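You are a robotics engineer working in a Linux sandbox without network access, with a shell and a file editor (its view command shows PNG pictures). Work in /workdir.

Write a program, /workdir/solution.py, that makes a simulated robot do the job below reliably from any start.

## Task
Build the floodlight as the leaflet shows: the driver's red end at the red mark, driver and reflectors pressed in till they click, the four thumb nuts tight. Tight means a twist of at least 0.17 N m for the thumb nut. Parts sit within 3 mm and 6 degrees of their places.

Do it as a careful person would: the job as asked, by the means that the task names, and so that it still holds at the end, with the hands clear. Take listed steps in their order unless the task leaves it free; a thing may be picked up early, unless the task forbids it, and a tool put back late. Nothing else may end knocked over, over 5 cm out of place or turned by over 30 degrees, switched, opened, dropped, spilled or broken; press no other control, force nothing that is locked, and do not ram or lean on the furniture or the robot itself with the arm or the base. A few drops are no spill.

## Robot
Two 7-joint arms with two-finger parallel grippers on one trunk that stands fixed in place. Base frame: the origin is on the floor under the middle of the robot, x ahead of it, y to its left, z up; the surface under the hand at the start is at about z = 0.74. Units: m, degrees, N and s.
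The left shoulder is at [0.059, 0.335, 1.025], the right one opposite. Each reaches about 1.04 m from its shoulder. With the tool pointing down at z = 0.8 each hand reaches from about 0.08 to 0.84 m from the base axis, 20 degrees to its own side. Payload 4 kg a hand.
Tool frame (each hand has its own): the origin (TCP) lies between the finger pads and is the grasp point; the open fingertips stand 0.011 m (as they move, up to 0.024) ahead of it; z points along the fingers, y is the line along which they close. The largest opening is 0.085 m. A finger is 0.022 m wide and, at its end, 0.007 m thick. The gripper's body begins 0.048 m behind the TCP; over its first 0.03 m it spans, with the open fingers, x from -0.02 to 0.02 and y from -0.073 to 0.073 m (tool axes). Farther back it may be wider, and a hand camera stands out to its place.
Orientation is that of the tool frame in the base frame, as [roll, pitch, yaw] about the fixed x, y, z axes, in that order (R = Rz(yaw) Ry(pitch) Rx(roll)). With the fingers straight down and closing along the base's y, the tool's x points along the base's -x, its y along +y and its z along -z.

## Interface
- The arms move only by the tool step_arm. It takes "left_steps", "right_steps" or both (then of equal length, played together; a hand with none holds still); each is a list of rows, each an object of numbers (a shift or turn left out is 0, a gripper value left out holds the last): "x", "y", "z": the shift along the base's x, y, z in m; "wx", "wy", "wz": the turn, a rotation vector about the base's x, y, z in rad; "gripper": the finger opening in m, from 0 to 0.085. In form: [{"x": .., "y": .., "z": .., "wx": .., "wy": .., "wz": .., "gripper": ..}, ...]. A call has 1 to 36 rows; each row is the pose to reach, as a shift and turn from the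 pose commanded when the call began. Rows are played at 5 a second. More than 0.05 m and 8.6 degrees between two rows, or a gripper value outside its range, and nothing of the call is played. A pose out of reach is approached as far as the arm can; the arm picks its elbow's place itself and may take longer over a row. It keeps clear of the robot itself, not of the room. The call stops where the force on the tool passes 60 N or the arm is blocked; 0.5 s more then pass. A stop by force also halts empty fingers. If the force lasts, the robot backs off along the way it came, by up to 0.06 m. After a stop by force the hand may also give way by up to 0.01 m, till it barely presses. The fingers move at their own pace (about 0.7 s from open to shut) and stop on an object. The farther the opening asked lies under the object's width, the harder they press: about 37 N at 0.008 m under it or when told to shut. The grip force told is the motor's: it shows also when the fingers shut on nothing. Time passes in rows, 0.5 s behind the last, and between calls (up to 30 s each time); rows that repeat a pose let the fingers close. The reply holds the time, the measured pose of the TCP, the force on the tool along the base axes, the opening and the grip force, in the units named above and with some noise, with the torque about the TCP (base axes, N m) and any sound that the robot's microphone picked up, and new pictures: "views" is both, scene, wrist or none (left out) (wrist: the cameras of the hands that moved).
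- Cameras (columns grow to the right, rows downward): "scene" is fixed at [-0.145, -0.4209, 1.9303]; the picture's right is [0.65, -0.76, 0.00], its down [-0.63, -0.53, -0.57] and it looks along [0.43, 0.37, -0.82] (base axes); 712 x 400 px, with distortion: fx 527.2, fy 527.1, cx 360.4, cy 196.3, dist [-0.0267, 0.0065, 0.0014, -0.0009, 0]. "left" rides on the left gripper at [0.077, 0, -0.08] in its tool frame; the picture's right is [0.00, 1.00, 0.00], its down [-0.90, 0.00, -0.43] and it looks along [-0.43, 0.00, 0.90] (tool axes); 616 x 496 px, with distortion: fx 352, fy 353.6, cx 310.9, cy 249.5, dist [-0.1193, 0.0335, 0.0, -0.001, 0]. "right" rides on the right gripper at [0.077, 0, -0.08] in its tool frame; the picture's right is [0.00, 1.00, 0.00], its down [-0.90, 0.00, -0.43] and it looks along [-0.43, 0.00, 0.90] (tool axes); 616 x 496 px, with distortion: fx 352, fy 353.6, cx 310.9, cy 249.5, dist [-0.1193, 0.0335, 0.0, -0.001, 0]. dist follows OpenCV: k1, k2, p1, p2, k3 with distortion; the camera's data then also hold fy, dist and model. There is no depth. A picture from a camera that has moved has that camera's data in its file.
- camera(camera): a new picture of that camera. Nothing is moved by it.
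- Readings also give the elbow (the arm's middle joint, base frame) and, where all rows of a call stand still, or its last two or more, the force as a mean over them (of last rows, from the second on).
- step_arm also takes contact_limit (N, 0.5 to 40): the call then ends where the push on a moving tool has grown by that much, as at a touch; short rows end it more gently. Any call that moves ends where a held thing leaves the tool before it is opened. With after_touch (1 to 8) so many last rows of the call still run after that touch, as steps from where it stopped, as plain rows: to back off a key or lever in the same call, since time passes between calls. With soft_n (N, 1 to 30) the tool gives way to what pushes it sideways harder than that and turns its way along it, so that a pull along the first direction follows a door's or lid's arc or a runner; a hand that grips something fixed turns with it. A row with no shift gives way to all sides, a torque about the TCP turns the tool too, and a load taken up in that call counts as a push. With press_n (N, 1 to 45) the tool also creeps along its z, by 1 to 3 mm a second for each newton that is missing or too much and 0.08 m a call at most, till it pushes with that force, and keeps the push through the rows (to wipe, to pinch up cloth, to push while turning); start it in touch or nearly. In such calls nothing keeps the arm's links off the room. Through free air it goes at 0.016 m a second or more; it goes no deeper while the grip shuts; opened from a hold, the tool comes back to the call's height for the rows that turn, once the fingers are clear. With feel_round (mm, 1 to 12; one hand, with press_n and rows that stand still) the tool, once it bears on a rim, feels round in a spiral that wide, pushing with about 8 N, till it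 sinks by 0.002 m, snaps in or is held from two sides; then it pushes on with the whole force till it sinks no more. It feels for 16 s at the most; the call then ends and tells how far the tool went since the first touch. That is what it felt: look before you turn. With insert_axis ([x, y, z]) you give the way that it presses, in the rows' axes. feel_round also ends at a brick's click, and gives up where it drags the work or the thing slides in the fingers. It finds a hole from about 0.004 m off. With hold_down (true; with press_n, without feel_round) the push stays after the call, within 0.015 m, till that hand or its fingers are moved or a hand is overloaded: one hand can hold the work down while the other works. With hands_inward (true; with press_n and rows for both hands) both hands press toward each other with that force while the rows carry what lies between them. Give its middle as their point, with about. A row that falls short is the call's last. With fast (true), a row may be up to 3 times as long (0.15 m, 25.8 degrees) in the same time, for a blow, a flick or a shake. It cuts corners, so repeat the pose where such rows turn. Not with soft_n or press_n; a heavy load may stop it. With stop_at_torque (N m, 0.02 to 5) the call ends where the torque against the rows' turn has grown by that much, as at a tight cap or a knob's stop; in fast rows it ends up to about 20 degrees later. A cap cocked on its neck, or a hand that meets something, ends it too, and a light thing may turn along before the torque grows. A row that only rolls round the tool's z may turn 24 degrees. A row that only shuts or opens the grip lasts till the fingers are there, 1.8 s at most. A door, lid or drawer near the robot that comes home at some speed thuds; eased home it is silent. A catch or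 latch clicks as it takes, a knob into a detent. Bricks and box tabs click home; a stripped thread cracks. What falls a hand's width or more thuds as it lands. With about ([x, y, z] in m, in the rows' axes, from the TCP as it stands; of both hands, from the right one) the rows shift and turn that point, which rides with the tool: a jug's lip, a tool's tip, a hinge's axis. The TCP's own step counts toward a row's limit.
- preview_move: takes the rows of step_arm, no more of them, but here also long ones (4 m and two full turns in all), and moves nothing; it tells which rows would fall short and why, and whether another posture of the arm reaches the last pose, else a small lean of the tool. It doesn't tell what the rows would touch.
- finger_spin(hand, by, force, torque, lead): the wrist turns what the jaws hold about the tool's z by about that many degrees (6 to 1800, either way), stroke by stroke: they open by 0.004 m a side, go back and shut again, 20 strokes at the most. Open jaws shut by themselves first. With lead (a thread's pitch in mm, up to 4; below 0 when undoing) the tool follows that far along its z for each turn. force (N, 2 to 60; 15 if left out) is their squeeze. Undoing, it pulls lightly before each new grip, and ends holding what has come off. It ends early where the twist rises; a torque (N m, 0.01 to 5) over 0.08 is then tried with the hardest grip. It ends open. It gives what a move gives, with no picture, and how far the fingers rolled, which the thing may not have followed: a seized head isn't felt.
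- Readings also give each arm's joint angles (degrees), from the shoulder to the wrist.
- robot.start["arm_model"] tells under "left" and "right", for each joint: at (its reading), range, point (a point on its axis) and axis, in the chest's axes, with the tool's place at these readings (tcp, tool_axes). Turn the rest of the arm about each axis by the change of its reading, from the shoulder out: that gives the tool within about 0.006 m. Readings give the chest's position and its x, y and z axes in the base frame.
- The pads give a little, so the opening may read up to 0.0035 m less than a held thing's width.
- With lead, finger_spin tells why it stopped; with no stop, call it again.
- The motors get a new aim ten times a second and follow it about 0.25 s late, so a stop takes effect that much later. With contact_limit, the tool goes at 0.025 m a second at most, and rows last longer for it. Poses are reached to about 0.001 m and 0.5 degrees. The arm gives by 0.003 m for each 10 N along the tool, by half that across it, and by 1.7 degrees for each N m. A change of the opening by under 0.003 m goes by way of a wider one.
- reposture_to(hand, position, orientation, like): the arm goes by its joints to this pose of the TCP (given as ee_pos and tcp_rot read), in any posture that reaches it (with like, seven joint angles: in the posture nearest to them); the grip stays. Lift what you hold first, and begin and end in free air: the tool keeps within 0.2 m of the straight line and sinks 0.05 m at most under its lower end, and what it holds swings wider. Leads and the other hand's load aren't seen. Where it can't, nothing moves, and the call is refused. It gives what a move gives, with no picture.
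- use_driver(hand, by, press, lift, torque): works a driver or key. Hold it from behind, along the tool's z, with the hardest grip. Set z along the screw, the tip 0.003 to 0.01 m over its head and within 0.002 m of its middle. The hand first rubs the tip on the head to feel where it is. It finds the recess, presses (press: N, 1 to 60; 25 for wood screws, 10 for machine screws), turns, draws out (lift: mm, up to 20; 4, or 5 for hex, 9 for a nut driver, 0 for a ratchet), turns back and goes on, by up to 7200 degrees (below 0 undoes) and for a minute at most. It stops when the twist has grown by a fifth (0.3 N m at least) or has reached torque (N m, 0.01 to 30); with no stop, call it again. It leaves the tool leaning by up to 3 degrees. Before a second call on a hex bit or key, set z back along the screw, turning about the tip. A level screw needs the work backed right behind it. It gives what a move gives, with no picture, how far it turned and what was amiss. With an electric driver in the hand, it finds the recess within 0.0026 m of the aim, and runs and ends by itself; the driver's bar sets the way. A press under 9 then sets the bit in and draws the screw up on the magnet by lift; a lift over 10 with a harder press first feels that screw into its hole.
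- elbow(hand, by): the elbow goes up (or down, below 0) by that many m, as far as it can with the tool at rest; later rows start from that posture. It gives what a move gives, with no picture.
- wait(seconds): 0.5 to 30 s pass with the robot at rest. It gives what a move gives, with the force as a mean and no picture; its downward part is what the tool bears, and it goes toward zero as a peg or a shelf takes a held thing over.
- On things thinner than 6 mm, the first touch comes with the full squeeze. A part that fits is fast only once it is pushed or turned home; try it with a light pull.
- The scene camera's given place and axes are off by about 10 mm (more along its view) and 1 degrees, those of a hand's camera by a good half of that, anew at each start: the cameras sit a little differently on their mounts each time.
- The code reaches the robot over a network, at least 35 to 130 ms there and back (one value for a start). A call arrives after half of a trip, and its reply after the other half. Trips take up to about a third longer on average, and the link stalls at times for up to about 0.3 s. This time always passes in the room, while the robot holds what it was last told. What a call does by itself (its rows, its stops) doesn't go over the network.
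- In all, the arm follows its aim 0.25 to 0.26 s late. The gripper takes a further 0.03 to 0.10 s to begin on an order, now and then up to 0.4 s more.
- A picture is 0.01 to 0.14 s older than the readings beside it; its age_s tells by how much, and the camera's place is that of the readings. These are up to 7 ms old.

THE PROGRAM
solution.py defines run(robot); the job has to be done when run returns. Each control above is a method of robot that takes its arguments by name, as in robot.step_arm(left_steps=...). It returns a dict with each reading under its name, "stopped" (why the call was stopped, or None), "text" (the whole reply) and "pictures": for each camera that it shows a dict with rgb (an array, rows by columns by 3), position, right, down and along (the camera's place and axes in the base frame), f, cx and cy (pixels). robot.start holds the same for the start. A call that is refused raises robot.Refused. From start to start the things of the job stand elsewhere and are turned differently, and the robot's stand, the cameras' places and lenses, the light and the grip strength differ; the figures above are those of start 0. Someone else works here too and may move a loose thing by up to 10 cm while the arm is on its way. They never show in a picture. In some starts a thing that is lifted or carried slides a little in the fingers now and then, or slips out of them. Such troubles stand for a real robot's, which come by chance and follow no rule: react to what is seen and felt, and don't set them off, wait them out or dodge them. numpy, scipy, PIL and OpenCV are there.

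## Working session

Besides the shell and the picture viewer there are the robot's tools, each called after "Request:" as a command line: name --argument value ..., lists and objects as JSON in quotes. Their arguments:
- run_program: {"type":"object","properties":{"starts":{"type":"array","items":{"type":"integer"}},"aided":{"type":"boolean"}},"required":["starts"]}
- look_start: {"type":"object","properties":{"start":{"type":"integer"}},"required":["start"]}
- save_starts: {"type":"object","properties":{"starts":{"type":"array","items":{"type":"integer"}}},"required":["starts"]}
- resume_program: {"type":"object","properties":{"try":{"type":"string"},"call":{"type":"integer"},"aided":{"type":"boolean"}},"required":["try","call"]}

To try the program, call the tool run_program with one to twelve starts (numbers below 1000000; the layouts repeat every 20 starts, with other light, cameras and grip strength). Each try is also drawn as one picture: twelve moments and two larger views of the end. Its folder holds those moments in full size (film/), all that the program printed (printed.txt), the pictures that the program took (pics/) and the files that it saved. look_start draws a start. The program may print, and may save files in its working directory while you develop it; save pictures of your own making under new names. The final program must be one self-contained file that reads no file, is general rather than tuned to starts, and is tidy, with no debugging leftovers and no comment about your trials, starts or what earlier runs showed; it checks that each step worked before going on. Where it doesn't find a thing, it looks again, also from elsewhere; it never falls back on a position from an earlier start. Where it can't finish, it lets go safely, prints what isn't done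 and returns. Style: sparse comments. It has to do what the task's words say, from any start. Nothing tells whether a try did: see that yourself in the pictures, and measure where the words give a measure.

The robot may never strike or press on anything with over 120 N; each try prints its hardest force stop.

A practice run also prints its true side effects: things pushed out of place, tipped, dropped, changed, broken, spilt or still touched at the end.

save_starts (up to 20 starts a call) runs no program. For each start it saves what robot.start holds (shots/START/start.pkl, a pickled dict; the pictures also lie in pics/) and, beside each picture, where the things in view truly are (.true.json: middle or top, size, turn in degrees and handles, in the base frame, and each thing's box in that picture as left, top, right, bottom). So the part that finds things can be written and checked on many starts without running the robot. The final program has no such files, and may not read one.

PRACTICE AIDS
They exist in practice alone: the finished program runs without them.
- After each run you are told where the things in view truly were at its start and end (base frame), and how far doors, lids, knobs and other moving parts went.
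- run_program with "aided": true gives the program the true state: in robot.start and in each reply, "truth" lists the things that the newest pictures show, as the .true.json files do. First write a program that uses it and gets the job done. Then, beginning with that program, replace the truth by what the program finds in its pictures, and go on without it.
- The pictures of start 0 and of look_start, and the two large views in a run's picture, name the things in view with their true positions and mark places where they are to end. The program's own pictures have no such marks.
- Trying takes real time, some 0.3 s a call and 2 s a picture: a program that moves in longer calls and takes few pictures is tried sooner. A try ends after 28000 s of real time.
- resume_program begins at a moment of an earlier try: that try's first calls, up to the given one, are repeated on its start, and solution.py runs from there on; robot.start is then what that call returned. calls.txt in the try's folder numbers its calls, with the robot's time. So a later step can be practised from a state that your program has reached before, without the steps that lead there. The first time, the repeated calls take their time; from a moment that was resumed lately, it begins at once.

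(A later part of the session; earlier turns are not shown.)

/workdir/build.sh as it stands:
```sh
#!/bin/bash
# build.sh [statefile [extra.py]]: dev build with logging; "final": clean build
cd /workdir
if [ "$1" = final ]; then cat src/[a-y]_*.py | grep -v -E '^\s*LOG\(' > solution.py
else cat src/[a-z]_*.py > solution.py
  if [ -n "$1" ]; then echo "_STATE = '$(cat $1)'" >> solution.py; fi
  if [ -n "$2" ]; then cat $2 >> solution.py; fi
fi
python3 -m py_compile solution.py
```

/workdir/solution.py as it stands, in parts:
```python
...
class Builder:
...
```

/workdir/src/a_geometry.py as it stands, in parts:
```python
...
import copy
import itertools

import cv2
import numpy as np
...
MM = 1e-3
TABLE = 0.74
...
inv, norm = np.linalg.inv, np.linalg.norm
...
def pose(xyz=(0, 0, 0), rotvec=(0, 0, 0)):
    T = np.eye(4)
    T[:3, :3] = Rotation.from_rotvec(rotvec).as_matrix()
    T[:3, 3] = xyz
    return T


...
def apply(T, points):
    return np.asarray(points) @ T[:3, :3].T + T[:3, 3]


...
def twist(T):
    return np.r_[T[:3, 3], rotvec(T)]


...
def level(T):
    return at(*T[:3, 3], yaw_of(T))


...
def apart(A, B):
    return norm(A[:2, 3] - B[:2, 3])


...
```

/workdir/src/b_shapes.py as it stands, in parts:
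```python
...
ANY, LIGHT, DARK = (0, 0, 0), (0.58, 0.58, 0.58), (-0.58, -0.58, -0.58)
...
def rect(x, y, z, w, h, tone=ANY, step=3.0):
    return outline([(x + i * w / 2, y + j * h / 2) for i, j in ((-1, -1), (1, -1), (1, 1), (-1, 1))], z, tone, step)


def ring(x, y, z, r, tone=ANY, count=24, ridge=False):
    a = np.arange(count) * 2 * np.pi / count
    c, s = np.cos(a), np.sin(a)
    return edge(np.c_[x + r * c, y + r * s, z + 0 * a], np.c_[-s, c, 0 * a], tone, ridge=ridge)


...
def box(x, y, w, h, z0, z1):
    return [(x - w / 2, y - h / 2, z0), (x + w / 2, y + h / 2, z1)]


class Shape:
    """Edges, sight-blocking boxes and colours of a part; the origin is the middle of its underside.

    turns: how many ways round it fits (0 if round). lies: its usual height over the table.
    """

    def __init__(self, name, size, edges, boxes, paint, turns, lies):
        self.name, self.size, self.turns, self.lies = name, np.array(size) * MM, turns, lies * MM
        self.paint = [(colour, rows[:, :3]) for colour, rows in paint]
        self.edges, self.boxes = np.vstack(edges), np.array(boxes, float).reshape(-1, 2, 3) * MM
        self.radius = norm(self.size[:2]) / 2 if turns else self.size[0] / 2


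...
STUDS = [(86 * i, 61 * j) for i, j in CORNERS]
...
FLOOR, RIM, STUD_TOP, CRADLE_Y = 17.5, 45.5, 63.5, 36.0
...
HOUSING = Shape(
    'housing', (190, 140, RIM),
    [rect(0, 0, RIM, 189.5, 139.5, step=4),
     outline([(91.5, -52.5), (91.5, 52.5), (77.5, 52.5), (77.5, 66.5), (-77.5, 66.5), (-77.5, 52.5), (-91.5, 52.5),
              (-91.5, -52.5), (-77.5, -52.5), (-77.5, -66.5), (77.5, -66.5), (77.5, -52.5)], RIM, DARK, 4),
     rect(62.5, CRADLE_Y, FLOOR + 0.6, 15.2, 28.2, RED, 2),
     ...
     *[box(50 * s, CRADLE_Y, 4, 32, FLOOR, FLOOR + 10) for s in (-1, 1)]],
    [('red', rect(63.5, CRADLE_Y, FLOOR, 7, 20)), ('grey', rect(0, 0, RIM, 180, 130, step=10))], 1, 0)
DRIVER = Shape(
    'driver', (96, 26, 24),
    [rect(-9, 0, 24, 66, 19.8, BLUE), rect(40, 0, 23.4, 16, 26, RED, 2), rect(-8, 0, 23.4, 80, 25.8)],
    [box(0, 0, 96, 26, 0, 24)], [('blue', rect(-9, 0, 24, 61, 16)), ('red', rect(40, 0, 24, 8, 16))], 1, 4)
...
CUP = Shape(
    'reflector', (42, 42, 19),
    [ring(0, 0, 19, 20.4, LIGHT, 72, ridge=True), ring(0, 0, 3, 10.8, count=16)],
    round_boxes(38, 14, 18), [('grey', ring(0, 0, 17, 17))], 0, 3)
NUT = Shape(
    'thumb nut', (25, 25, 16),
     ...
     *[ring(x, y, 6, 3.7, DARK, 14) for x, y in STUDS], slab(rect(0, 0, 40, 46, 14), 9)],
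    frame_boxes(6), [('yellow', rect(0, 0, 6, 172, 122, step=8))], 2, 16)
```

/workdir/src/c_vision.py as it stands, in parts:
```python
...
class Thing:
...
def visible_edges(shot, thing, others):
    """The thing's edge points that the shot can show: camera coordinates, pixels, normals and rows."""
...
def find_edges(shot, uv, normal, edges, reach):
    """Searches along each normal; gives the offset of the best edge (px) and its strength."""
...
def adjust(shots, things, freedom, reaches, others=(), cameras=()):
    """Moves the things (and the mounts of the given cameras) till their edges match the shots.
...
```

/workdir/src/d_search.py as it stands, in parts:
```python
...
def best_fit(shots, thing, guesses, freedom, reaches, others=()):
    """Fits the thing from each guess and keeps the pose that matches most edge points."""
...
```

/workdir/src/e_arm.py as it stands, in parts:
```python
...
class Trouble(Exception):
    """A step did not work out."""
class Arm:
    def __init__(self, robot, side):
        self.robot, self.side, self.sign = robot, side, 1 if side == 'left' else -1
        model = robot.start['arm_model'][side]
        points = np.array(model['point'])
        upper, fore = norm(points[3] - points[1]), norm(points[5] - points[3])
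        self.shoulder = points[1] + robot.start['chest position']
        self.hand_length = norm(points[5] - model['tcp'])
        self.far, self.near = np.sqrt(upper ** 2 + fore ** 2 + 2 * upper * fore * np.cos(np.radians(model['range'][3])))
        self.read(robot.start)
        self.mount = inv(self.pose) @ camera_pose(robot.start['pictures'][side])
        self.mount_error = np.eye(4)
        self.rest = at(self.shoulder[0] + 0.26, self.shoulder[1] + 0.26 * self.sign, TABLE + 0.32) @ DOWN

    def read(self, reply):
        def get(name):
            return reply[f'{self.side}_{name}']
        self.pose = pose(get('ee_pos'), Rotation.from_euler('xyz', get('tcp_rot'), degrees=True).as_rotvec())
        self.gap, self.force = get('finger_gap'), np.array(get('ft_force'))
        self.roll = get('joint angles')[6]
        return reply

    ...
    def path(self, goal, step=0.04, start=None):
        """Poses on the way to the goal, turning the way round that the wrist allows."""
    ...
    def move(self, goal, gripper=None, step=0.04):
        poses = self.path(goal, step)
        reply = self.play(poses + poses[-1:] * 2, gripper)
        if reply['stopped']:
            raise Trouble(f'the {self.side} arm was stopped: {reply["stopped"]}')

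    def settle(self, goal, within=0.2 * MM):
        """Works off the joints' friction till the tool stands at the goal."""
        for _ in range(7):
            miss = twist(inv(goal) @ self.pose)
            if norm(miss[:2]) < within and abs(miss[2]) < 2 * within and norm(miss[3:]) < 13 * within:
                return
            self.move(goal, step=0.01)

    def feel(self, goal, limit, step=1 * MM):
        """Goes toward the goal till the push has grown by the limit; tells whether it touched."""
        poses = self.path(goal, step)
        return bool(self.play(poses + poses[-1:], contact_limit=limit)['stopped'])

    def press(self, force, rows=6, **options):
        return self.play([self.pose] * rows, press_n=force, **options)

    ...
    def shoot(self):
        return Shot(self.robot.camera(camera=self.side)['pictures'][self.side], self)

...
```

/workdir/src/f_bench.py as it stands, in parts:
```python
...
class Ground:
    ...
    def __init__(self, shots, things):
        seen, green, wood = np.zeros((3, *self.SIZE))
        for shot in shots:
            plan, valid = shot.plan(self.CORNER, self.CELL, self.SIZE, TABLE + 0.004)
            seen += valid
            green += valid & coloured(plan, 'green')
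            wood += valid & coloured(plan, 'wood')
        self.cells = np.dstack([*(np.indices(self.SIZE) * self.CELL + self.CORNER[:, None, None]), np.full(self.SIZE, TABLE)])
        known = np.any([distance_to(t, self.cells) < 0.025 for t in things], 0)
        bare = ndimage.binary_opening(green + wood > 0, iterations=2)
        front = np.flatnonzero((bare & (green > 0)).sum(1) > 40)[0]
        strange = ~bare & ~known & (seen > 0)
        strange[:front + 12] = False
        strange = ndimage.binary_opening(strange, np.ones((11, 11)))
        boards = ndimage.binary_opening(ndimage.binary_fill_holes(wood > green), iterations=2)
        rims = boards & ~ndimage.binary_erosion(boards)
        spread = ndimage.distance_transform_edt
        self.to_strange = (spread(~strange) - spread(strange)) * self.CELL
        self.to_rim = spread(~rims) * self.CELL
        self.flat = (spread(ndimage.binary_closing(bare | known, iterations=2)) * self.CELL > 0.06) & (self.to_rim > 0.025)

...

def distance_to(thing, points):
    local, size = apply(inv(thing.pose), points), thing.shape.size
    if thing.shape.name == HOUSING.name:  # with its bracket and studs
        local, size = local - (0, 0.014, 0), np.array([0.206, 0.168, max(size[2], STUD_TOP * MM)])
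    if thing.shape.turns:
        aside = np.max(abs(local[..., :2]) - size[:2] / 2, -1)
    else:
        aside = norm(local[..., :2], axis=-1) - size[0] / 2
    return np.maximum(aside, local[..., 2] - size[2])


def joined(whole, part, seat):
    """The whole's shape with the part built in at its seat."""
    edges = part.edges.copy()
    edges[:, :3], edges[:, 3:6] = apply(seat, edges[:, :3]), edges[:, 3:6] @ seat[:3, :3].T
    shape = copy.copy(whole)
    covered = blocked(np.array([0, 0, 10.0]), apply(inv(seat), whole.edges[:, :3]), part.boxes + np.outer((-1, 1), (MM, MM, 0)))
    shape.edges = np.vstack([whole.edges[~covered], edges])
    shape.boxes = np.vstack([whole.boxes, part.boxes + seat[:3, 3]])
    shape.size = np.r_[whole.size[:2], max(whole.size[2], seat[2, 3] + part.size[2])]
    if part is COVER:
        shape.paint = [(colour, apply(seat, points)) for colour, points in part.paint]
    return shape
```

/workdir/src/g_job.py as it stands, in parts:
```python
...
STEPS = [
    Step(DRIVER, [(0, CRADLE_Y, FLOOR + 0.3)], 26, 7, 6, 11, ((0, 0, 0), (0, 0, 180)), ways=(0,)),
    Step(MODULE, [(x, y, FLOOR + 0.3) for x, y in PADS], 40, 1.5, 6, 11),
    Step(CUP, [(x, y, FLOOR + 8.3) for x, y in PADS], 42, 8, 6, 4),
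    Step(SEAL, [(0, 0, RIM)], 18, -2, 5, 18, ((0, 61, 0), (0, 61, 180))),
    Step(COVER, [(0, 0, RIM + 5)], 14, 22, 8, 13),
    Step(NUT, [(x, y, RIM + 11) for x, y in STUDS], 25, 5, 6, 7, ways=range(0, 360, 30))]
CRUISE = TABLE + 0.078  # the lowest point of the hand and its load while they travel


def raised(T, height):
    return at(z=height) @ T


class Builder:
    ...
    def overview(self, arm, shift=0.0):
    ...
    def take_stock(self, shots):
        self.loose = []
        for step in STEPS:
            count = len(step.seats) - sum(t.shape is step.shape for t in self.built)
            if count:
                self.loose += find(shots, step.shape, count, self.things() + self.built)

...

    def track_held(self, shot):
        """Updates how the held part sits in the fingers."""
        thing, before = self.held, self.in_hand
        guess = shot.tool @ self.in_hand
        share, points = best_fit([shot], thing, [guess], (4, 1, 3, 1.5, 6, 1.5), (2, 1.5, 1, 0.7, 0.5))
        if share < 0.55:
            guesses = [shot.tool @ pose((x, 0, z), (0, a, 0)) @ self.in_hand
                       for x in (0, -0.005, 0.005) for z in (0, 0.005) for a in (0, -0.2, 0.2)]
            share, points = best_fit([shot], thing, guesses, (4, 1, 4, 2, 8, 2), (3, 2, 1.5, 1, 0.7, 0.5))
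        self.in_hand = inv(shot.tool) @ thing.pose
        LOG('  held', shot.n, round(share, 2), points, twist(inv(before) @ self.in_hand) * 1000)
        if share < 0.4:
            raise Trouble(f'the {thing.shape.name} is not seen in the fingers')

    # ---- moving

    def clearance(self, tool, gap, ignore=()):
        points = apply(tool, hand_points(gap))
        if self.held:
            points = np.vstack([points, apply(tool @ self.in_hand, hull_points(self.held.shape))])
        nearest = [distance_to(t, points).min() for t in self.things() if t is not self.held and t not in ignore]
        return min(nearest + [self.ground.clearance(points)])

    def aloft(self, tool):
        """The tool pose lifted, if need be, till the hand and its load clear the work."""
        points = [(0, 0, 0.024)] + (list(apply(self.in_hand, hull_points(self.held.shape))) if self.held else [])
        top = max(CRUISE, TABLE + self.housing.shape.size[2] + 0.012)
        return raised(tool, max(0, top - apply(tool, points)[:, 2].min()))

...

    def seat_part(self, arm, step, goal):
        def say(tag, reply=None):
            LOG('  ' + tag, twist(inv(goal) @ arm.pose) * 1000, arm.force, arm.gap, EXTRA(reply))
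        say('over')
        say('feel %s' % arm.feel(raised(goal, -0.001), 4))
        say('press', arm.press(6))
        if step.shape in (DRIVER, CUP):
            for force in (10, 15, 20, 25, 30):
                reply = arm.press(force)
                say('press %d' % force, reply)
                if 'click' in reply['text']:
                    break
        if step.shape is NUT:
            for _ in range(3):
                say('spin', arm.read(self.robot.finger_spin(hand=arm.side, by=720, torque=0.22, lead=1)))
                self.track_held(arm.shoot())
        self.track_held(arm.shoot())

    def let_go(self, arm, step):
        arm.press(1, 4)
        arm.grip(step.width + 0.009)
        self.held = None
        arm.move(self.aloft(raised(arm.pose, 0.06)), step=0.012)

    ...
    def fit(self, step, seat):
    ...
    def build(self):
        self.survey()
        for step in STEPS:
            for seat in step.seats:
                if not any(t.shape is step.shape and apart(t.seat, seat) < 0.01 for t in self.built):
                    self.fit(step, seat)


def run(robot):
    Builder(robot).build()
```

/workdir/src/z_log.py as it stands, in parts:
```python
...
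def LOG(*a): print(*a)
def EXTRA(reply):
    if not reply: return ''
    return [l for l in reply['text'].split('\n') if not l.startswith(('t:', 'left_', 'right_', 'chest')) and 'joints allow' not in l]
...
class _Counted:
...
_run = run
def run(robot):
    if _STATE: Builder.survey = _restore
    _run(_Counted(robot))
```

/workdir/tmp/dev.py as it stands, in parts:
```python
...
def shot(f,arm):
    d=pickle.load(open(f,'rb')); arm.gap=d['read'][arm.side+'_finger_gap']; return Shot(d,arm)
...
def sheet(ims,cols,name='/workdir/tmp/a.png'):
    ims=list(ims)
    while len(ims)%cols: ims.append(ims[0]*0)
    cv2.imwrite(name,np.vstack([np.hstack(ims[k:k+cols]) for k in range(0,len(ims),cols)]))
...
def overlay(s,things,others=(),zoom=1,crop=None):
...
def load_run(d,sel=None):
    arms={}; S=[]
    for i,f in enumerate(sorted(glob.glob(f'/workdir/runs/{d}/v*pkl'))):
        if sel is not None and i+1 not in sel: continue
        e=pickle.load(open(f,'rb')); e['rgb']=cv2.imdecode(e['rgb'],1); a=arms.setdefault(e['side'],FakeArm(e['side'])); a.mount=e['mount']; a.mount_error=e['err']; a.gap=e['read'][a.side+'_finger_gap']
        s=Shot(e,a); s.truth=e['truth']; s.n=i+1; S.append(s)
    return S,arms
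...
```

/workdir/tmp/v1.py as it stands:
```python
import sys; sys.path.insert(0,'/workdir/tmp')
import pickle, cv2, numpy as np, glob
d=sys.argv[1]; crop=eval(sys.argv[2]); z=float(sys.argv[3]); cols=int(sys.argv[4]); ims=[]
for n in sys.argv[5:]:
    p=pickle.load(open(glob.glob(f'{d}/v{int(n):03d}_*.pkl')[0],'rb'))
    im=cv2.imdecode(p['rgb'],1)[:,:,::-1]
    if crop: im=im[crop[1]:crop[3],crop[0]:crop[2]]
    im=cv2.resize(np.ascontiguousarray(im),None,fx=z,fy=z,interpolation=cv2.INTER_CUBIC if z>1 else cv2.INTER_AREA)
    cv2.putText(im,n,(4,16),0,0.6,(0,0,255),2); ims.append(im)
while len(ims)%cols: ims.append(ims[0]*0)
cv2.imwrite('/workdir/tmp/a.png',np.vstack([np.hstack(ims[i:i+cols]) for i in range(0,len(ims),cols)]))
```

View /workdir/tmp/a.png

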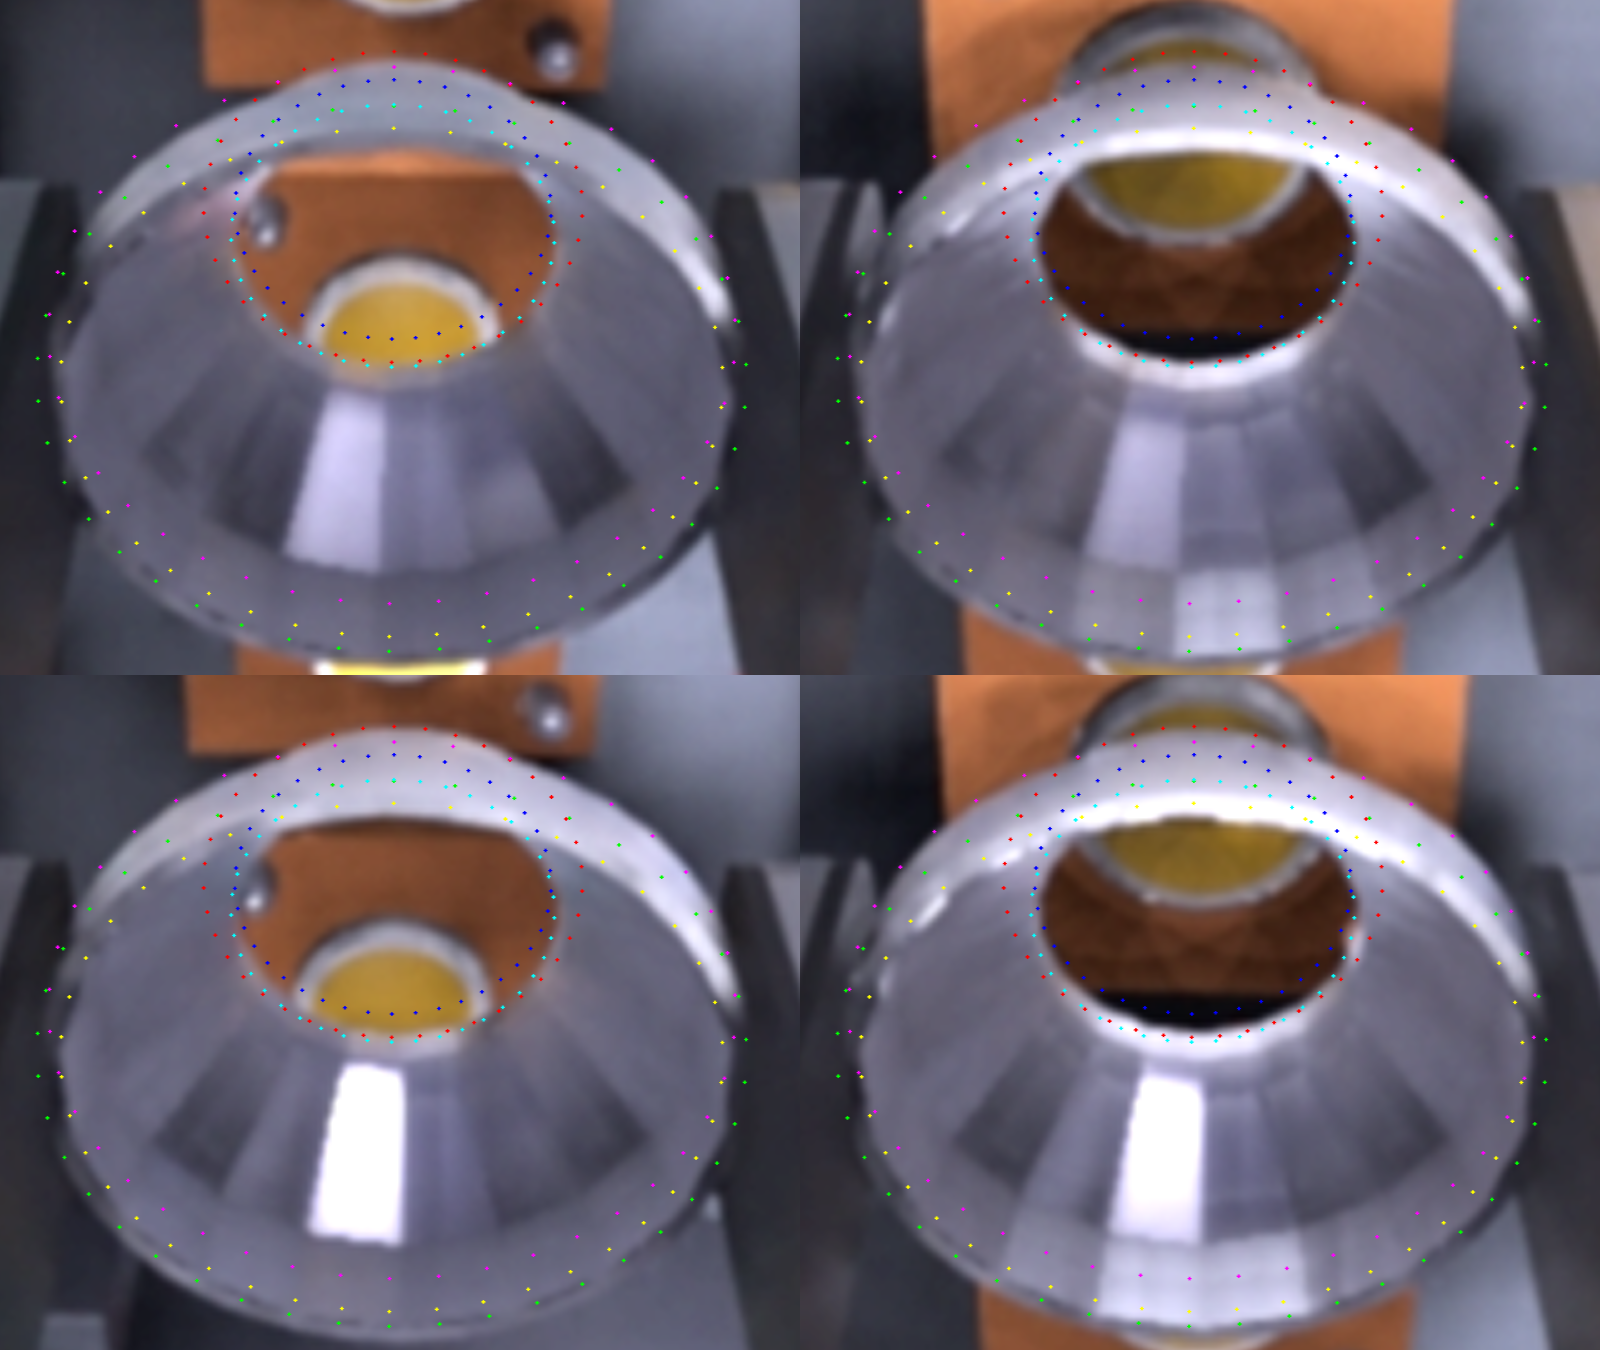

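```bash
cd /workdir && python3 - <<'E'
import re
s=open('src/b_shapes.py').read()
s=s.replace('''def ring(x, y, z, r, tone=ANY, count=24, ridge=False):
    a = np.arange(count) * 2 * np.pi / count
''','''def ring(x, y, z, r, tone=ANY, count=24, ridge=False, arc=(0, 360)):
    a = np.radians(np.interp(np.arange(count) + 0.5, (0, count), arc))
''')
open('src/b_shapes.py','w').write(s)
E
cat > tmp/c2.py <<'E'
import sys; sys.path.insert(0,'/workdir/tmp')
import dev; from dev import *
dev.LOG=lambda *a:None
S,arms=load_run('006_start0',[49,50,51,56,57,58])
step=STEPS[2]
P=[[19,19.3,(125,235),22],[19,21,(-60,60),22],[0,13,(140,220),12],[0,11.3,(-115,115),28],[15.5,21,(105,145),8],[15.5,21,(215,255),8]]
for it in range(4):
    sh=Shape('c',(42,42,19),[ring(0,0,z,r,count=n,arc=a) for z,r,a,n in P],[],[],0,3)
    ims=[];R=[]
    for s in S:
        T=s.tool@inv(step.holds[0]); t=Thing(sh,T)
        r=adjust([s],[t],(4,1,3,1.5,6,1.5),(2,1.5,1,.7,.5))
        if it in(0,3): print(s.n,r,twist(inv(T)@t.pose)*1000)
        res=[]
        for z,rr,a,n in P:
            u=Thing(Shape('c',(42,42,19),[ring(0,0,z,rr,count=n,arc=a)],[],[],0,3),t.pose)
            l,uv,nn,e=visible_edges(s,u,()); m,st=find_edges(s,uv,nn,e,3.0); res.append(np.median(m[st>2.5]) if (st>2.5).any() else 0)
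        R.append(res)
        ims.append(overlay(s,[t],zoom=3,crop=(500,420)))
    R=np.array(R); print(np.median(R,0), R.std(0), [round(p[1],2) for p in P])
    for k in (0,2,3): P[k][1]-=np.median(R,0)[k]*0.3
sheet(ims,3)
E
python3 tmp/c2.py
```

```text
49 [(np.float64(0.7755102040816326), 76)] [  0.45   0.21   1.    14.13 -41.4    0.05]
50 [(np.float64(0.5306122448979592), 52)] [  1.05  -0.1   -0.32 -11.96  -3.33  -0.02]
51 [(np.float64(0.5510204081632653), 54)] [  0.17  -0.16   0.43 -18.11  17.69  -0.02]
56 [(np.float64(0.7575757575757576), 75)] [-0.94  0.36  2.    5.38 -0.17  0.  ]
57 [(np.float64(0.6060606060606061), 60)] [  0.1    0.07  -0.05 -11.99  13.84  -0.02]
58 [(np.float64(0.56), 56)] [  1.81   0.17  -1.55  12.24 -24.35   0.02]
[ 0.22  0.2  -0.21 -0.96 -0.74 -0.48] [0.19 0.2  0.24 0.59 0.67 0.92] [19.3, 21, 13, 11.3, 21, 21]
[ 0.24  0.13 -0.04 -0.34 -0.55 -0.62] [0.26 0.37 0.11 0.49 0.69 1.1 ] [np.float64(19.23), 21, np.float64(13.06), np.float64(11.59), 21, 21]
[ 0.27  0.06 -0.01 -0.35 -0.49 -0.68] [0.31 0.47 0.13 0.41 0.53 1.18] [np.float64(19.16), 21, np.float64(13.08), np.float64(11.69), 21, 21]
49 [(np.float64(0.7142857142857143), 70)] [  0.37   0.2    0.88  14.14 -39.88   0.04]
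50 [(np.float64(0.7040816326530612), 69)] [  1.49   0.12  -0.93  -6.32 -11.43   0.01]
51 [(np.float64(0.5979381443298969), 58)] [  0.16   0.11   0.81 -12.27   5.27   0.01]
56 [(np.float64(0.797979797979798), 79)] [-0.77  0.18  1.72 -3.49 -5.97  0.01]
57 [(np.float64(0.6565656565656566), 65)] [ 0.71  0.24 -0.68 -5.19 -1.81 -0.  ]
58 [(np.float64(0.6363636363636364), 63)] [  1.55   0.18  -1.43  -1.45 -19.18   0.  ]
[ 0.15 -0.    0.03 -0.18 -0.42 -0.61] [0.3  0.54 0.16 0.37 0.51 1.11] [np.float64(19.08), 21, np.float64(13.08), np.float64(11.8), 21, 21]
```

View /workdir/tmp/a.png

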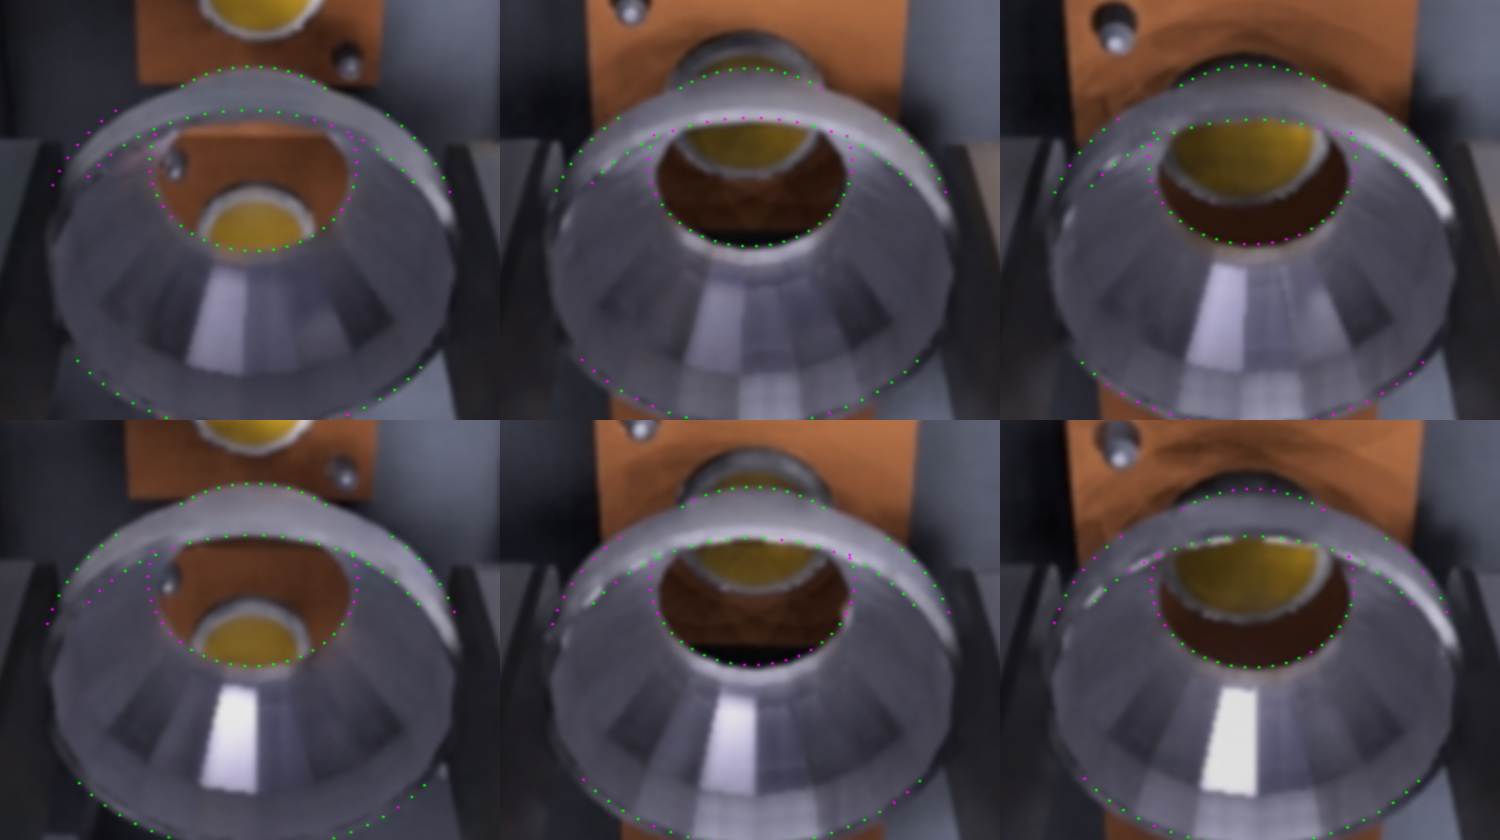

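```bash
cd /workdir && cat > tmp/c2.py <<'E'
import sys; sys.path.insert(0,'/workdir/tmp')
import dev; from dev import *
dev.LOG=lambda *a:None
S,arms=load_run('006_start0',[49,50,51,56,57,58])
step=STEPS[2]
P=[[19,19.1,(135,225),22],[19,20.8,(-60,60),22],[0,13,(145,215),12],[1.5,10.85,(-110,110),28],[15,20.6,(110,145),8],[15,20.6,(215,250),8]]
for it in range(4):
  sh=Shape('c',(42,42,19),[ring(0,0,z,r,count=n,arc=a) for z,r,a,n in P],[],[],0,3)
  for fr in ((4,1,3,1.5,6,1.5),(2,.5,.1,.1,.1,1))[it<3:]:
    ims=[];R=[]
    for s in S:
        T=s.tool@inv(step.holds[0]); t=Thing(sh,T)
        r=adjust([s],[t],fr,(2,1.5,1,.7,.5))
        if it in(0,3): print(s.n,r,twist(inv(T)@t.pose)*1000)
        res=[]
        for z,rr,a,n in P:
            u=Thing(Shape('c',(42,42,19),[ring(0,0,z,rr,count=n,arc=a)],[],[],0,3),t.pose)
            l,uv,nn,e=visible_edges(s,u,()); m,st=find_edges(s,uv,nn,e,3.0); res.append(np.median(m[st>2.5]) if (st>2.5).any() else 0)
        R.append(res)
        ims.append(overlay(s,[t],zoom=3,crop=(500,460)))
    R=np.array(R); print(np.median(R,0), R.std(0), [round(p[1],2) for p in P])
  for k in (0,1,2): P[k][1]+=np.median(R,0)[k]*0.3
sheet(ims,3)
E
python3 tmp/c2.py
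```

```text
49 [(np.float64(0.62), 62)] [ 0.73  0.24  0.04 -0.16 -0.31  0.  ]
50 [(np.float64(0.71), 71)] [ 0.73  0.19 -0.01  0.1  -0.14 -0.  ]
51 [(np.float64(0.7), 70)] [ 0.68  0.17  0.   -0.07  0.06 -0.  ]
56 [(np.float64(0.64), 64)] [ 0.16  0.15  0.02  0.14 -0.21  0.  ]
57 [(np.float64(0.75), 75)] [ 0.27  0.34 -0.03 -0.11  0.38 -0.  ]
58 [(np.float64(0.68), 68)] [ 0.4   0.31 -0.04  0.06  0.14 -0.  ]
[ 0.41  0.28 -0.13 -0.25 -1.48 -1.25] [0.18 1.01 0.41 0.17 0.12 0.42] [19.1, 20.8, 13, 10.85, 20.6, 20.6]
[ 0.72  0.44 -0.23 -0.29 -1.58 -1.23] [0.32 1.03 0.4  0.17 0.17 0.47] [np.float64(19.22), np.float64(20.88), np.float64(12.96), 10.85, 20.6, 20.6]
[ 0.77  0.54 -0.16 -0.17 -1.63 -1.16] [0.91 1.21 0.48 0.29 0.46 0.62] [np.float64(19.44), np.float64(21.02), np.float64(12.89), 10.85, 20.6, 20.6]
49 [(np.float64(0.91), 91)] [ -0.31   0.27   1.43   1.77 -15.76   0.  ]
50 [(np.float64(0.73), 73)] [  1.43   0.15  -1.     0.67 -28.07  -0.  ]
51 [(np.float64(0.88), 88)] [ -0.32   0.24   1.46  -3.43 -15.69  -0.  ]
56 [(np.float64(0.79), 79)] [-1.64  0.35  2.5  14.96 21.74  0.05]
57 [(np.float64(0.57), 57)] [-0.29  0.18  0.35 -3.31 31.34  0.  ]
58 [(np.float64(0.65), 65)] [ 1.56  0.31 -1.38 15.94 -3.69 -0.03]
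[ 0.11  0.21 -0.12 -0.11 -0.37 -0.4 ] [0.19 0.3  0.17 0.33 0.97 0.96] [np.float64(19.67), np.float64(21.18), np.float64(12.84), 10.85, 20.6, 20.6]
49 [(np.float64(0.59), 59)] [ 0.34  0.19  0.06  0.09 -1.69  0.  ]
50 [(np.float64(0.55), 55)] [ 0.25  0.11 -0.   -0.15 -1.15 -0.  ]
51 [(np.float64(0.57), 57)] [ 0.39  0.16  0.01 -0.06 -0.81 -0.  ]
56 [(np.float64(0.46), 46)] [ 0.41 -0.02  0.02  0.41  0.44  0.  ]
57 [(np.float64(0.43), 43)] [ 0.15  0.23 -0.01  0.04 -0.06 -0.  ]
58 [(np.float64(0.53), 53)] [ 0.51  0.3   0.02  0.4  -0.06  0.  ]
[ 0.03 -0.5   0.14 -0.45 -1.12 -0.78] [1.14 1.01 0.67 0.41 0.71 0.8 ] [np.float64(19.67), np.float64(21.18), np.float64(12.84), 10.85, 20.6, 20.6]
```

```bash
cd /workdir && sed -i 's/P\[k\]\[1\]+=/P[k][1]-=/; s/\[15,20.6/[15,21/g' tmp/c2.py && python3 tmp/c2.py | tail -14
```

```text
49 [(np.float64(0.7878787878787878), 78)] [-0.45  0.29  1.84 -0.15  1.84  0.  ]
50 [(np.float64(0.8585858585858586), 85)] [ 1.04  0.25 -0.28 -1.23 -6.87 -0.  ]
51 [(np.float64(0.8888888888888888), 88)] [ 0.77  0.23  0.07 -3.88 -1.73  0.  ]
56 [(np.float64(0.8), 80)] [-0.08  0.36  0.59  5.86 -6.92  0.01]
57 [(np.float64(0.91), 91)] [ 0.27  0.34  0.04  5.62 -3.33  0.  ]
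58 [(np.float64(0.85), 85)] [ 0.68  0.34 -0.25  6.2  -7.06  0.  ]
[ 0.14  0.07 -0.04 -0.01 -0.05 -0.09] [0.16 0.44 0.35 0.19 0.32 0.3 ] [np.float64(18.96), np.float64(20.53), np.float64(13.05), 10.85, 21, 21]
49 [(np.float64(0.797979797979798), 79)] [ 0.75  0.26  0.02 -0.14 -0.31  0.  ]
50 [(np.float64(0.8181818181818182), 81)] [ 0.76  0.25 -0.   -0.1  -0.54 -0.  ]
51 [(np.float64(0.8484848484848485), 84)] [ 0.79  0.26  0.01 -0.27 -0.26  0.  ]
56 [(np.float64(0.82), 82)] [ 0.15  0.26  0.01  0.09 -0.52 -0.  ]
57 [(np.float64(0.91), 91)] [ 0.25  0.27  0.02  0.25 -0.46  0.  ]
58 [(np.float64(0.85), 85)] [ 0.39  0.3   0.    0.22 -0.35 -0.  ]
[ 0.    0.1   0.01 -0.21 -0.12 -0.1 ] [0.07 0.31 0.44 0.16 0.1  0.25] [np.float64(18.96), np.float64(20.53), np.float64(13.05), 10.85, 21, 21]
```

```bash
cd /workdir && python3 tmp/v1.py runs/006_start0 None 1 2 9 10 11 5
```

```text
(no output)
```

View /workdir/tmp/a.png

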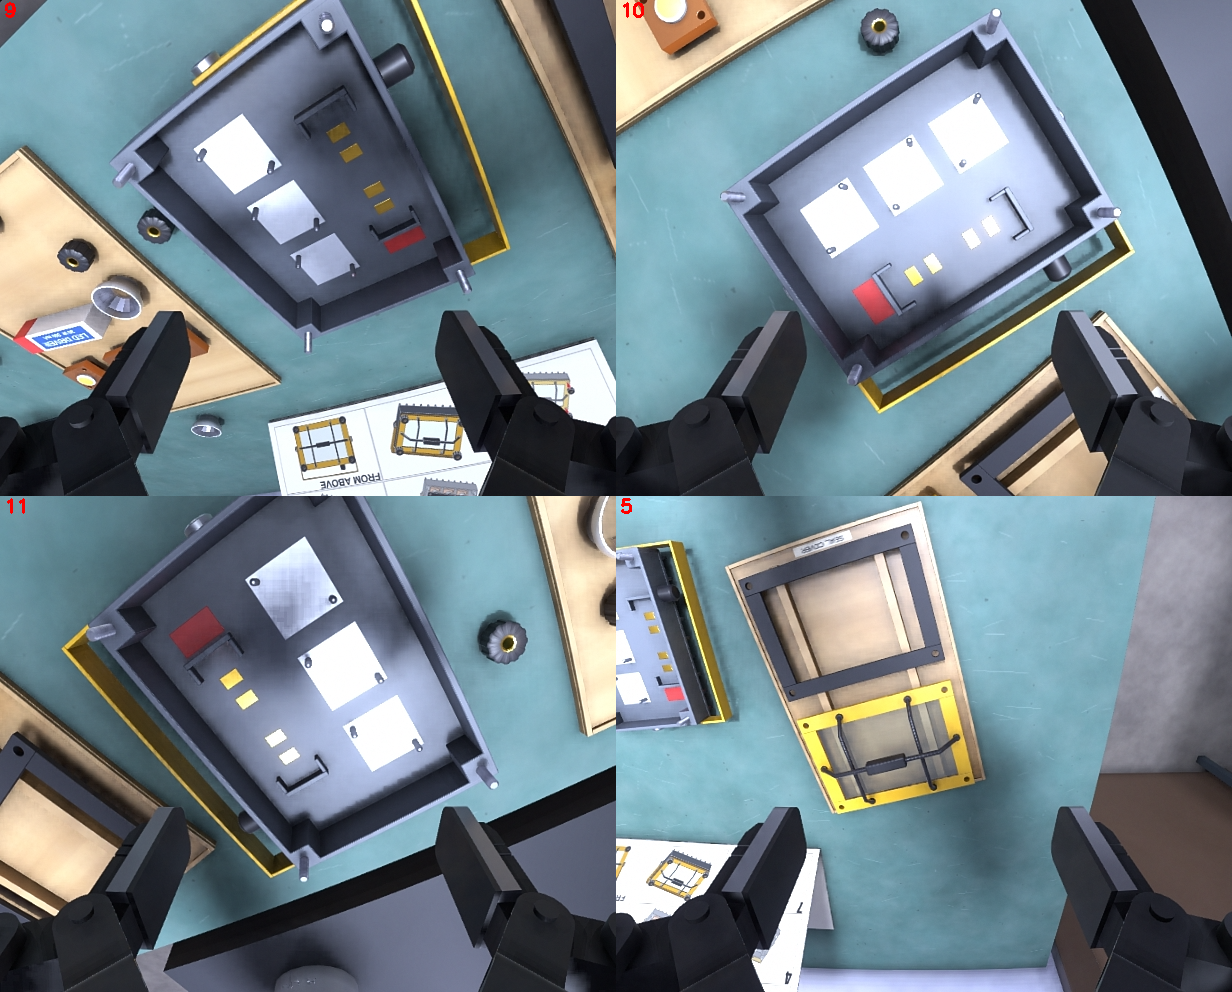

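```bash
cd /workdir && cp -r src tmp/src_v1 && python3 - <<'E'
s=open('src/b_shapes.py').read()
s=s.replace('''    turns: how many ways round it fits (0 if round). lies: its usual height over the table.
    """

    def __init__(self, name, size, edges, boxes, paint, turns, lies):
''','''    turns: how many ways round it fits (0 if round). lies: its usual height over the table.
    bulk: further boxes that the hand has to keep off.
    """

    def __init__(self, name, size, edges, boxes=(), paint=(), turns=0, lies=0, bulk=()):
''')
s=s.replace('''        self.edges, self.boxes = np.vstack(edges), np.array(boxes, float).reshape(-1, 2, 3) * MM
''','''        self.edges = np.vstack(edges)
        self.boxes, self.bulk = (np.array(b, float).reshape(-1, 2, 3) * MM for b in (boxes, bulk))
''')
s=s.replace('''('grey', rect(0, 0, RIM, 180, 130, step=10))], 1, 0)''','''('grey', rect(0, 0, RIM, 180, 130, step=10))], 1, 0,
    [box(0, 0, 190, 140, 0, FLOOR), box(0, 84, 206, 28, 0, 40), *[box(99 * s, 28, 8, 84, 0, 40) for s in (-1, 1)],
     *[box(x, y, 6, 6, 0, STUD_TOP) for x, y in STUDS]])''')
s=s.replace('''NUT = Shape(''','''HELD_CUP = Shape(  # what the hand's own camera shows of it
    'reflector', (42, 42, 19),
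    [ring(0, 0, z, r, count=count, arc=arc) for z, r, count, arc in (
        (19, 19, 22, (135, 225)), (19, 20.55, 22, (-60, 60)), (0, 13.05, 12, (145, 215)),
        (1.5, 10.85, 28, (-110, 110)), (15, 21, 8, (110, 145)), (15, 21, 8, (215, 250)))])
NUT = Shape(''')
s=s.replace('''[('yellow', rect(0, 0, 6, 172, 122, step=8))], 2, 16)''','''[('yellow', rect(0, 0, 6, 172, 122, step=8))], 2, 16,
    [box(0, 0, 180, 10, 0, 32), box(0, 0, 90, 130, 0, 28), box(0, 0, 46, 14, 0, 41)])''')
open('src/b_shapes.py','w').write(s)

s=open('src/f_bench.py').read()
a=s.index('def distance_to'); b=s.index('def joined')
s=s[:a]+'''def distance_to(thing, points):
    """How far the points are from the thing, taken as solid down to the table."""
    local, shape = apply(inv(thing.pose), points), thing.shape
    if not shape.turns:
        return np.maximum(norm(local[..., :2], axis=-1) - shape.radius, local[..., 2] - shape.size[2])
    boxes, local = np.vstack([shape.boxes, shape.bulk]), local[..., None, :]
    return np.maximum((boxes[:, 0] - local)[..., :2].max(-1), (local - boxes[:, 1]).max(-1)).min(-1)


def beside(thing, points):
    """How far the points are from the thing's outline, seen from above."""
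    return (abs(apply(inv(level(thing.pose)), points)[..., :2]) - thing.shape.size[:2] / 2).max(-1)


'''+s[b:]
s=s.replace("known = np.any([distance_to(t, self.cells) < 0.025 for t in things], 0)","known = np.any([beside(t, self.cells) < 0.025 + 0.03 * (t.shape.name == HOUSING.name) for t in things], 0)")
s=s.replace('''    shape.boxes = np.vstack([whole.boxes, part.boxes + seat[:3, 3]])
    shape.size = np.r_[whole.size[:2], max(whole.size[2], seat[2, 3] + part.size[2])]
''','''    shape.boxes = np.vstack([whole.boxes, part.boxes + seat[:3, 3]])
    shape.bulk = np.vstack([whole.bulk, part.bulk + seat[:3, 3]])
''')
open('src/f_bench.py','w').write(s)

s=open('src/e_arm.py').read()
s=s.replace('''        self.read(robot.start)
''','''        self.clicks = 0
        self.read(robot.start)
''')
s=s.replace('''        self.gap, self.force = get('finger_gap'), np.array(get('ft_force'))
''','''        self.gap, self.squeeze, self.force = get('finger_gap'), get('gripper_force'), np.array(get('ft_force'))
        self.clicks += bool(re.search(r'heard:.*(snap|click)', reply['text']))
''')
s=s.replace('''        for _ in range(7):
            miss = twist(inv(goal) @ self.pose)
            if norm(miss[:2]) < within and abs(miss[2]) < 2 * within and norm(miss[3:]) < 13 * within:
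                return
            self.move(goal, step=0.01)
''','''        for tries in range(7):
            miss, slack = twist(inv(self.pose) @ goal), within * (1 + tries / 4)
            if norm(miss[:2]) < slack and abs(miss[2]) < 3 * slack and norm(miss[3:]) < 20 * slack:
                return
            miss *= 0.65 if tries else 1
            self.move(self.pose @ pose(miss[:3], miss[3:]), step=0.01)
''')
open('src/e_arm.py','w').write(s)
s=open('src/a_geometry.py').read()
s=s.replace("import itertools\n","import itertools\nimport re\n")
open('src/a_geometry.py','w').write(s)

s=open('src/g_job.py').read()
s=s.replace("top = max(CRUISE, TABLE + self.housing.shape.size[2] + 0.012)","top = TABLE + self.housing.shape.bulk[:, 1, 2].max() + 0.014")
s=s.replace("CRUISE = TABLE + 0.078  # the lowest point of the hand and its load while they travel\n","")
a=s.index('    def track_held'); b=s.index('    # ---- moving')
s=s[:a]+'''    def track_held(self, shot):
        """Updates how the held part sits in the fingers."""
        thing, before = Thing(HELD_CUP if self.held.shape is CUP else self.held.shape, None), self.in_hand
        freedom = (4, 1, 3, 1.5, 6, 1.5) if thing.shape.turns else (2, 0.5, 0.1, 0.2, 0.2, 0.1)
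        share, points = best_fit([shot], thing, [shot.tool @ before], freedom, (2, 1.5, 1, 0.7, 0.5))
        self.in_hand = inv(shot.tool) @ thing.pose
        if share < 0.65 or norm(self.in_hand[:3, 3] - before[:3, 3]) > 2 * MM:
            guesses = [shot.tool @ pose((x, 0, z), (0, a, 0)) @ before
                       for x in (0, -0.005, 0.005) for z in (0, -0.005, 0.005) for a in (0, -0.2, 0.2)]
            wider, points = best_fit([shot], thing, guesses, (4, 1, 4, 2, 8, 2), (3, 2, 1.5, 1, 0.7, 0.5))
            LOG('  wider', round(share, 2), round(wider, 2))
            if wider > share + 0.05:
                share, self.in_hand = wider, inv(shot.tool) @ thing.pose
        self.held.pose = shot.tool @ self.in_hand
        LOG('  held', shot.n, round(share, 2), points, twist(inv(before) @ self.in_hand) * 1000)
        if share < 0.4:
            raise Trouble(f'the {thing.shape.name} is not seen in the fingers')

'''+s[b:]
a=s.index('    def seat_part'); b=s.index('    def let_go')
s=s[:a]+'''    def seat_part(self, arm, step, goal):
        def say(tag, reply=None):
            LOG('  ' + tag, twist(inv(goal) @ arm.pose) * 1000, arm.force, arm.gap, arm.clicks, EXTRA(reply))
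        say('over')
        say('feel %s' % arm.feel(raised(goal, -0.001), 4))
        say('press', arm.press(6))
        if step.shape in (DRIVER, CUP):
            say('press', arm.press(12))
            say('pull %s' % arm.feel(raised(arm.pose, 0.005), 4, 0.5 * MM))
        if step.shape is NUT:
            self.track_held(arm.shoot())
            for _ in range(3):
                r = arm.read(self.robot.finger_spin(hand=arm.side, by=1800, torque=0.22, lead=1))
                say('spin', r)
                LOG(r[arm.side + '_moment'], r['stopped'])
                arm.shoot()

'''+s[b:]
s=s.replace('''                if not any(t.shape is step.shape and apart(t.seat, seat) < 0.01 for t in self.built):
                    self.fit(step, seat)
''','''                if not any(t.shape is step.shape and apart(t.seat, seat) < 0.01 for t in self.built):
                    try:
                        self.fit(step, seat)
                    except Trouble as t:
                        LOG('TROUBLE', t)
                        if self.held: raise
                        for arm in self.arms:
                            arm.move(self.aloft(arm.pose))
                        self.take_stock(self.overview(self.right) + self.overview(self.left))
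                        self.fit(step, seat)
''')
open('src/g_job.py','w').write(s)
E
./build.sh runs/006_start0/state352.txt
```

```text
(no output)
```

Request:
resume_program --try "006_start0" --call 352 --aided true

```text
start 0: the program crashed; ended at 535 s after 0 calls; force stops 0; side effects: none; picture: runs/007_start0/film.png
truly, at the start (base frame, m): floodlight housing middle [0.363, 0.185, 0.772], turned 4.0 degrees; led module middle [0.445, -0.021, 0.759], turned -90.0 degrees; led module middle [0.444, -0.093, 0.759], turned -90.0 degrees; led module middle [0.444, -0.165, 0.759], turned -90.0 degrees; seal frame middle [0.342, 0.429, 0.76], turned -75.0 degrees; glazed cover middle [0.501, 0.471, 0.778], turned -75.0 degrees; led driver middle [0.373, -0.113, 0.758], turned -99.0 degrees; reflector cup middle [0.369, -0.021, 0.755], turned 90.0 degrees; reflector cup middle [0.366, -0.286, 0.749], turned 167.0 degrees; reflector cup middle [0.621, -0.139, 0.749], turned 123.0 degrees; thumb nut middle [0.333, 0.057, 0.748], turned -43.0 degrees; thumb nut middle [0.32, -0.018, 0.754], turned -164.0 degrees; thumb nut middle [0.259, -0.061, 0.754], turned 18.0 degrees; thumb nut middle [0.253, -0.171, 0.754], turned 68.0 degrees; address label middle [0.545, -0.395, 0.815], turned -90.0 degrees; label feeder middle [0.571, -0.395, 0.777], turned -90.0 degrees
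truly, at the end (base frame, m): floodlight housing middle [0.363, 0.186, 0.772], turned 4.0 degrees; led module middle [0.415, 0.153, 0.763], turned 4.0 degrees; led module middle [0.315, 0.145, 0.763], turned 4.0 degrees; led module middle [0.365, 0.15, 0.763], turned 4.0 degrees; seal frame middle [0.342, 0.429, 0.76], turned -75.0 degrees; glazed cover middle [0.501, 0.471, 0.778], turned -75.0 degrees; led driver middle [0.361, 0.207, 0.77], turned 4.0 degrees; reflector cup middle [0.369, -0.021, 0.755], turned 90.0 degrees; reflector cup middle [0.365, 0.15, 0.776], turned -83.0 degrees; reflector cup middle [0.315, 0.145, 0.776], turned -130.0 degrees; thumb nut middle [0.333, 0.057, 0.748], turned -43.0 degrees; thumb nut middle [0.32, -0.018, 0.754], turned -164.0 degrees; thumb nut middle [0.259, -0.061, 0.754], turned 18.0 degrees; thumb nut middle [0.253, -0.171, 0.754], turned 68.0 degrees; floodlight parts board middle [0.404, -0.093, 0.747], turned -90.0 degrees; floodlight cover board middle [0.416, 0.449, 0.749], turned -75.0 degrees
Traceback (most recent call last):
  File "solution.py", line 1073, in run
    _run(_Counted(robot))
    ~~~~^^^^^^^^^^^^^^^^^
  File "solution.py", line 1016, in run
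    Builder(robot).build()
    ~~~~~~~^^^^^^^
  File "solution.py", line 748, in __init__
    self.left, self.right = self.arms = [Arm(robot, 'left'), Arm(robot, 'right')]
                                         ~~~^^^^^^^^^^^^^^^
  File "solution.py", line 539, in __init__
    self.mount = inv(self.pose) @ camera_pose(robot.start['pictures'][side])
                                              ~~~~~~~~~~~~~~~~~~~~~~~^^^^^^
KeyError: 'left'
```

```bash
cd /workdir && python3 - <<'E'
s=open('src/z_log.py').read()
s=s.replace('''    if _STATE: Builder.survey = _restore
    _run(_Counted(robot))''','''    r = _Counted(robot)
    if _STATE:
        Builder.survey = _restore
        r.n = _BASE
        r.start = dict(r.start, pictures={s: r.camera(camera=s)['pictures'][s] for s in ('left', 'right')})
    _run(r)''')
open('src/z_log.py','w').write(s)
s=open('build.sh').read()
s=s.replace('''>> solution.py; fi
  if [ -n "$2" ]''','''>> solution.py; echo "_BASE = $(basename $1 | tr -dc 0-9)" >> solution.py; fi
  if [ -n "$2" ]''')
open('build.sh','w').write(s)
E
./build.sh runs/006_start0/state352.txt
```

```text
(no output)
```

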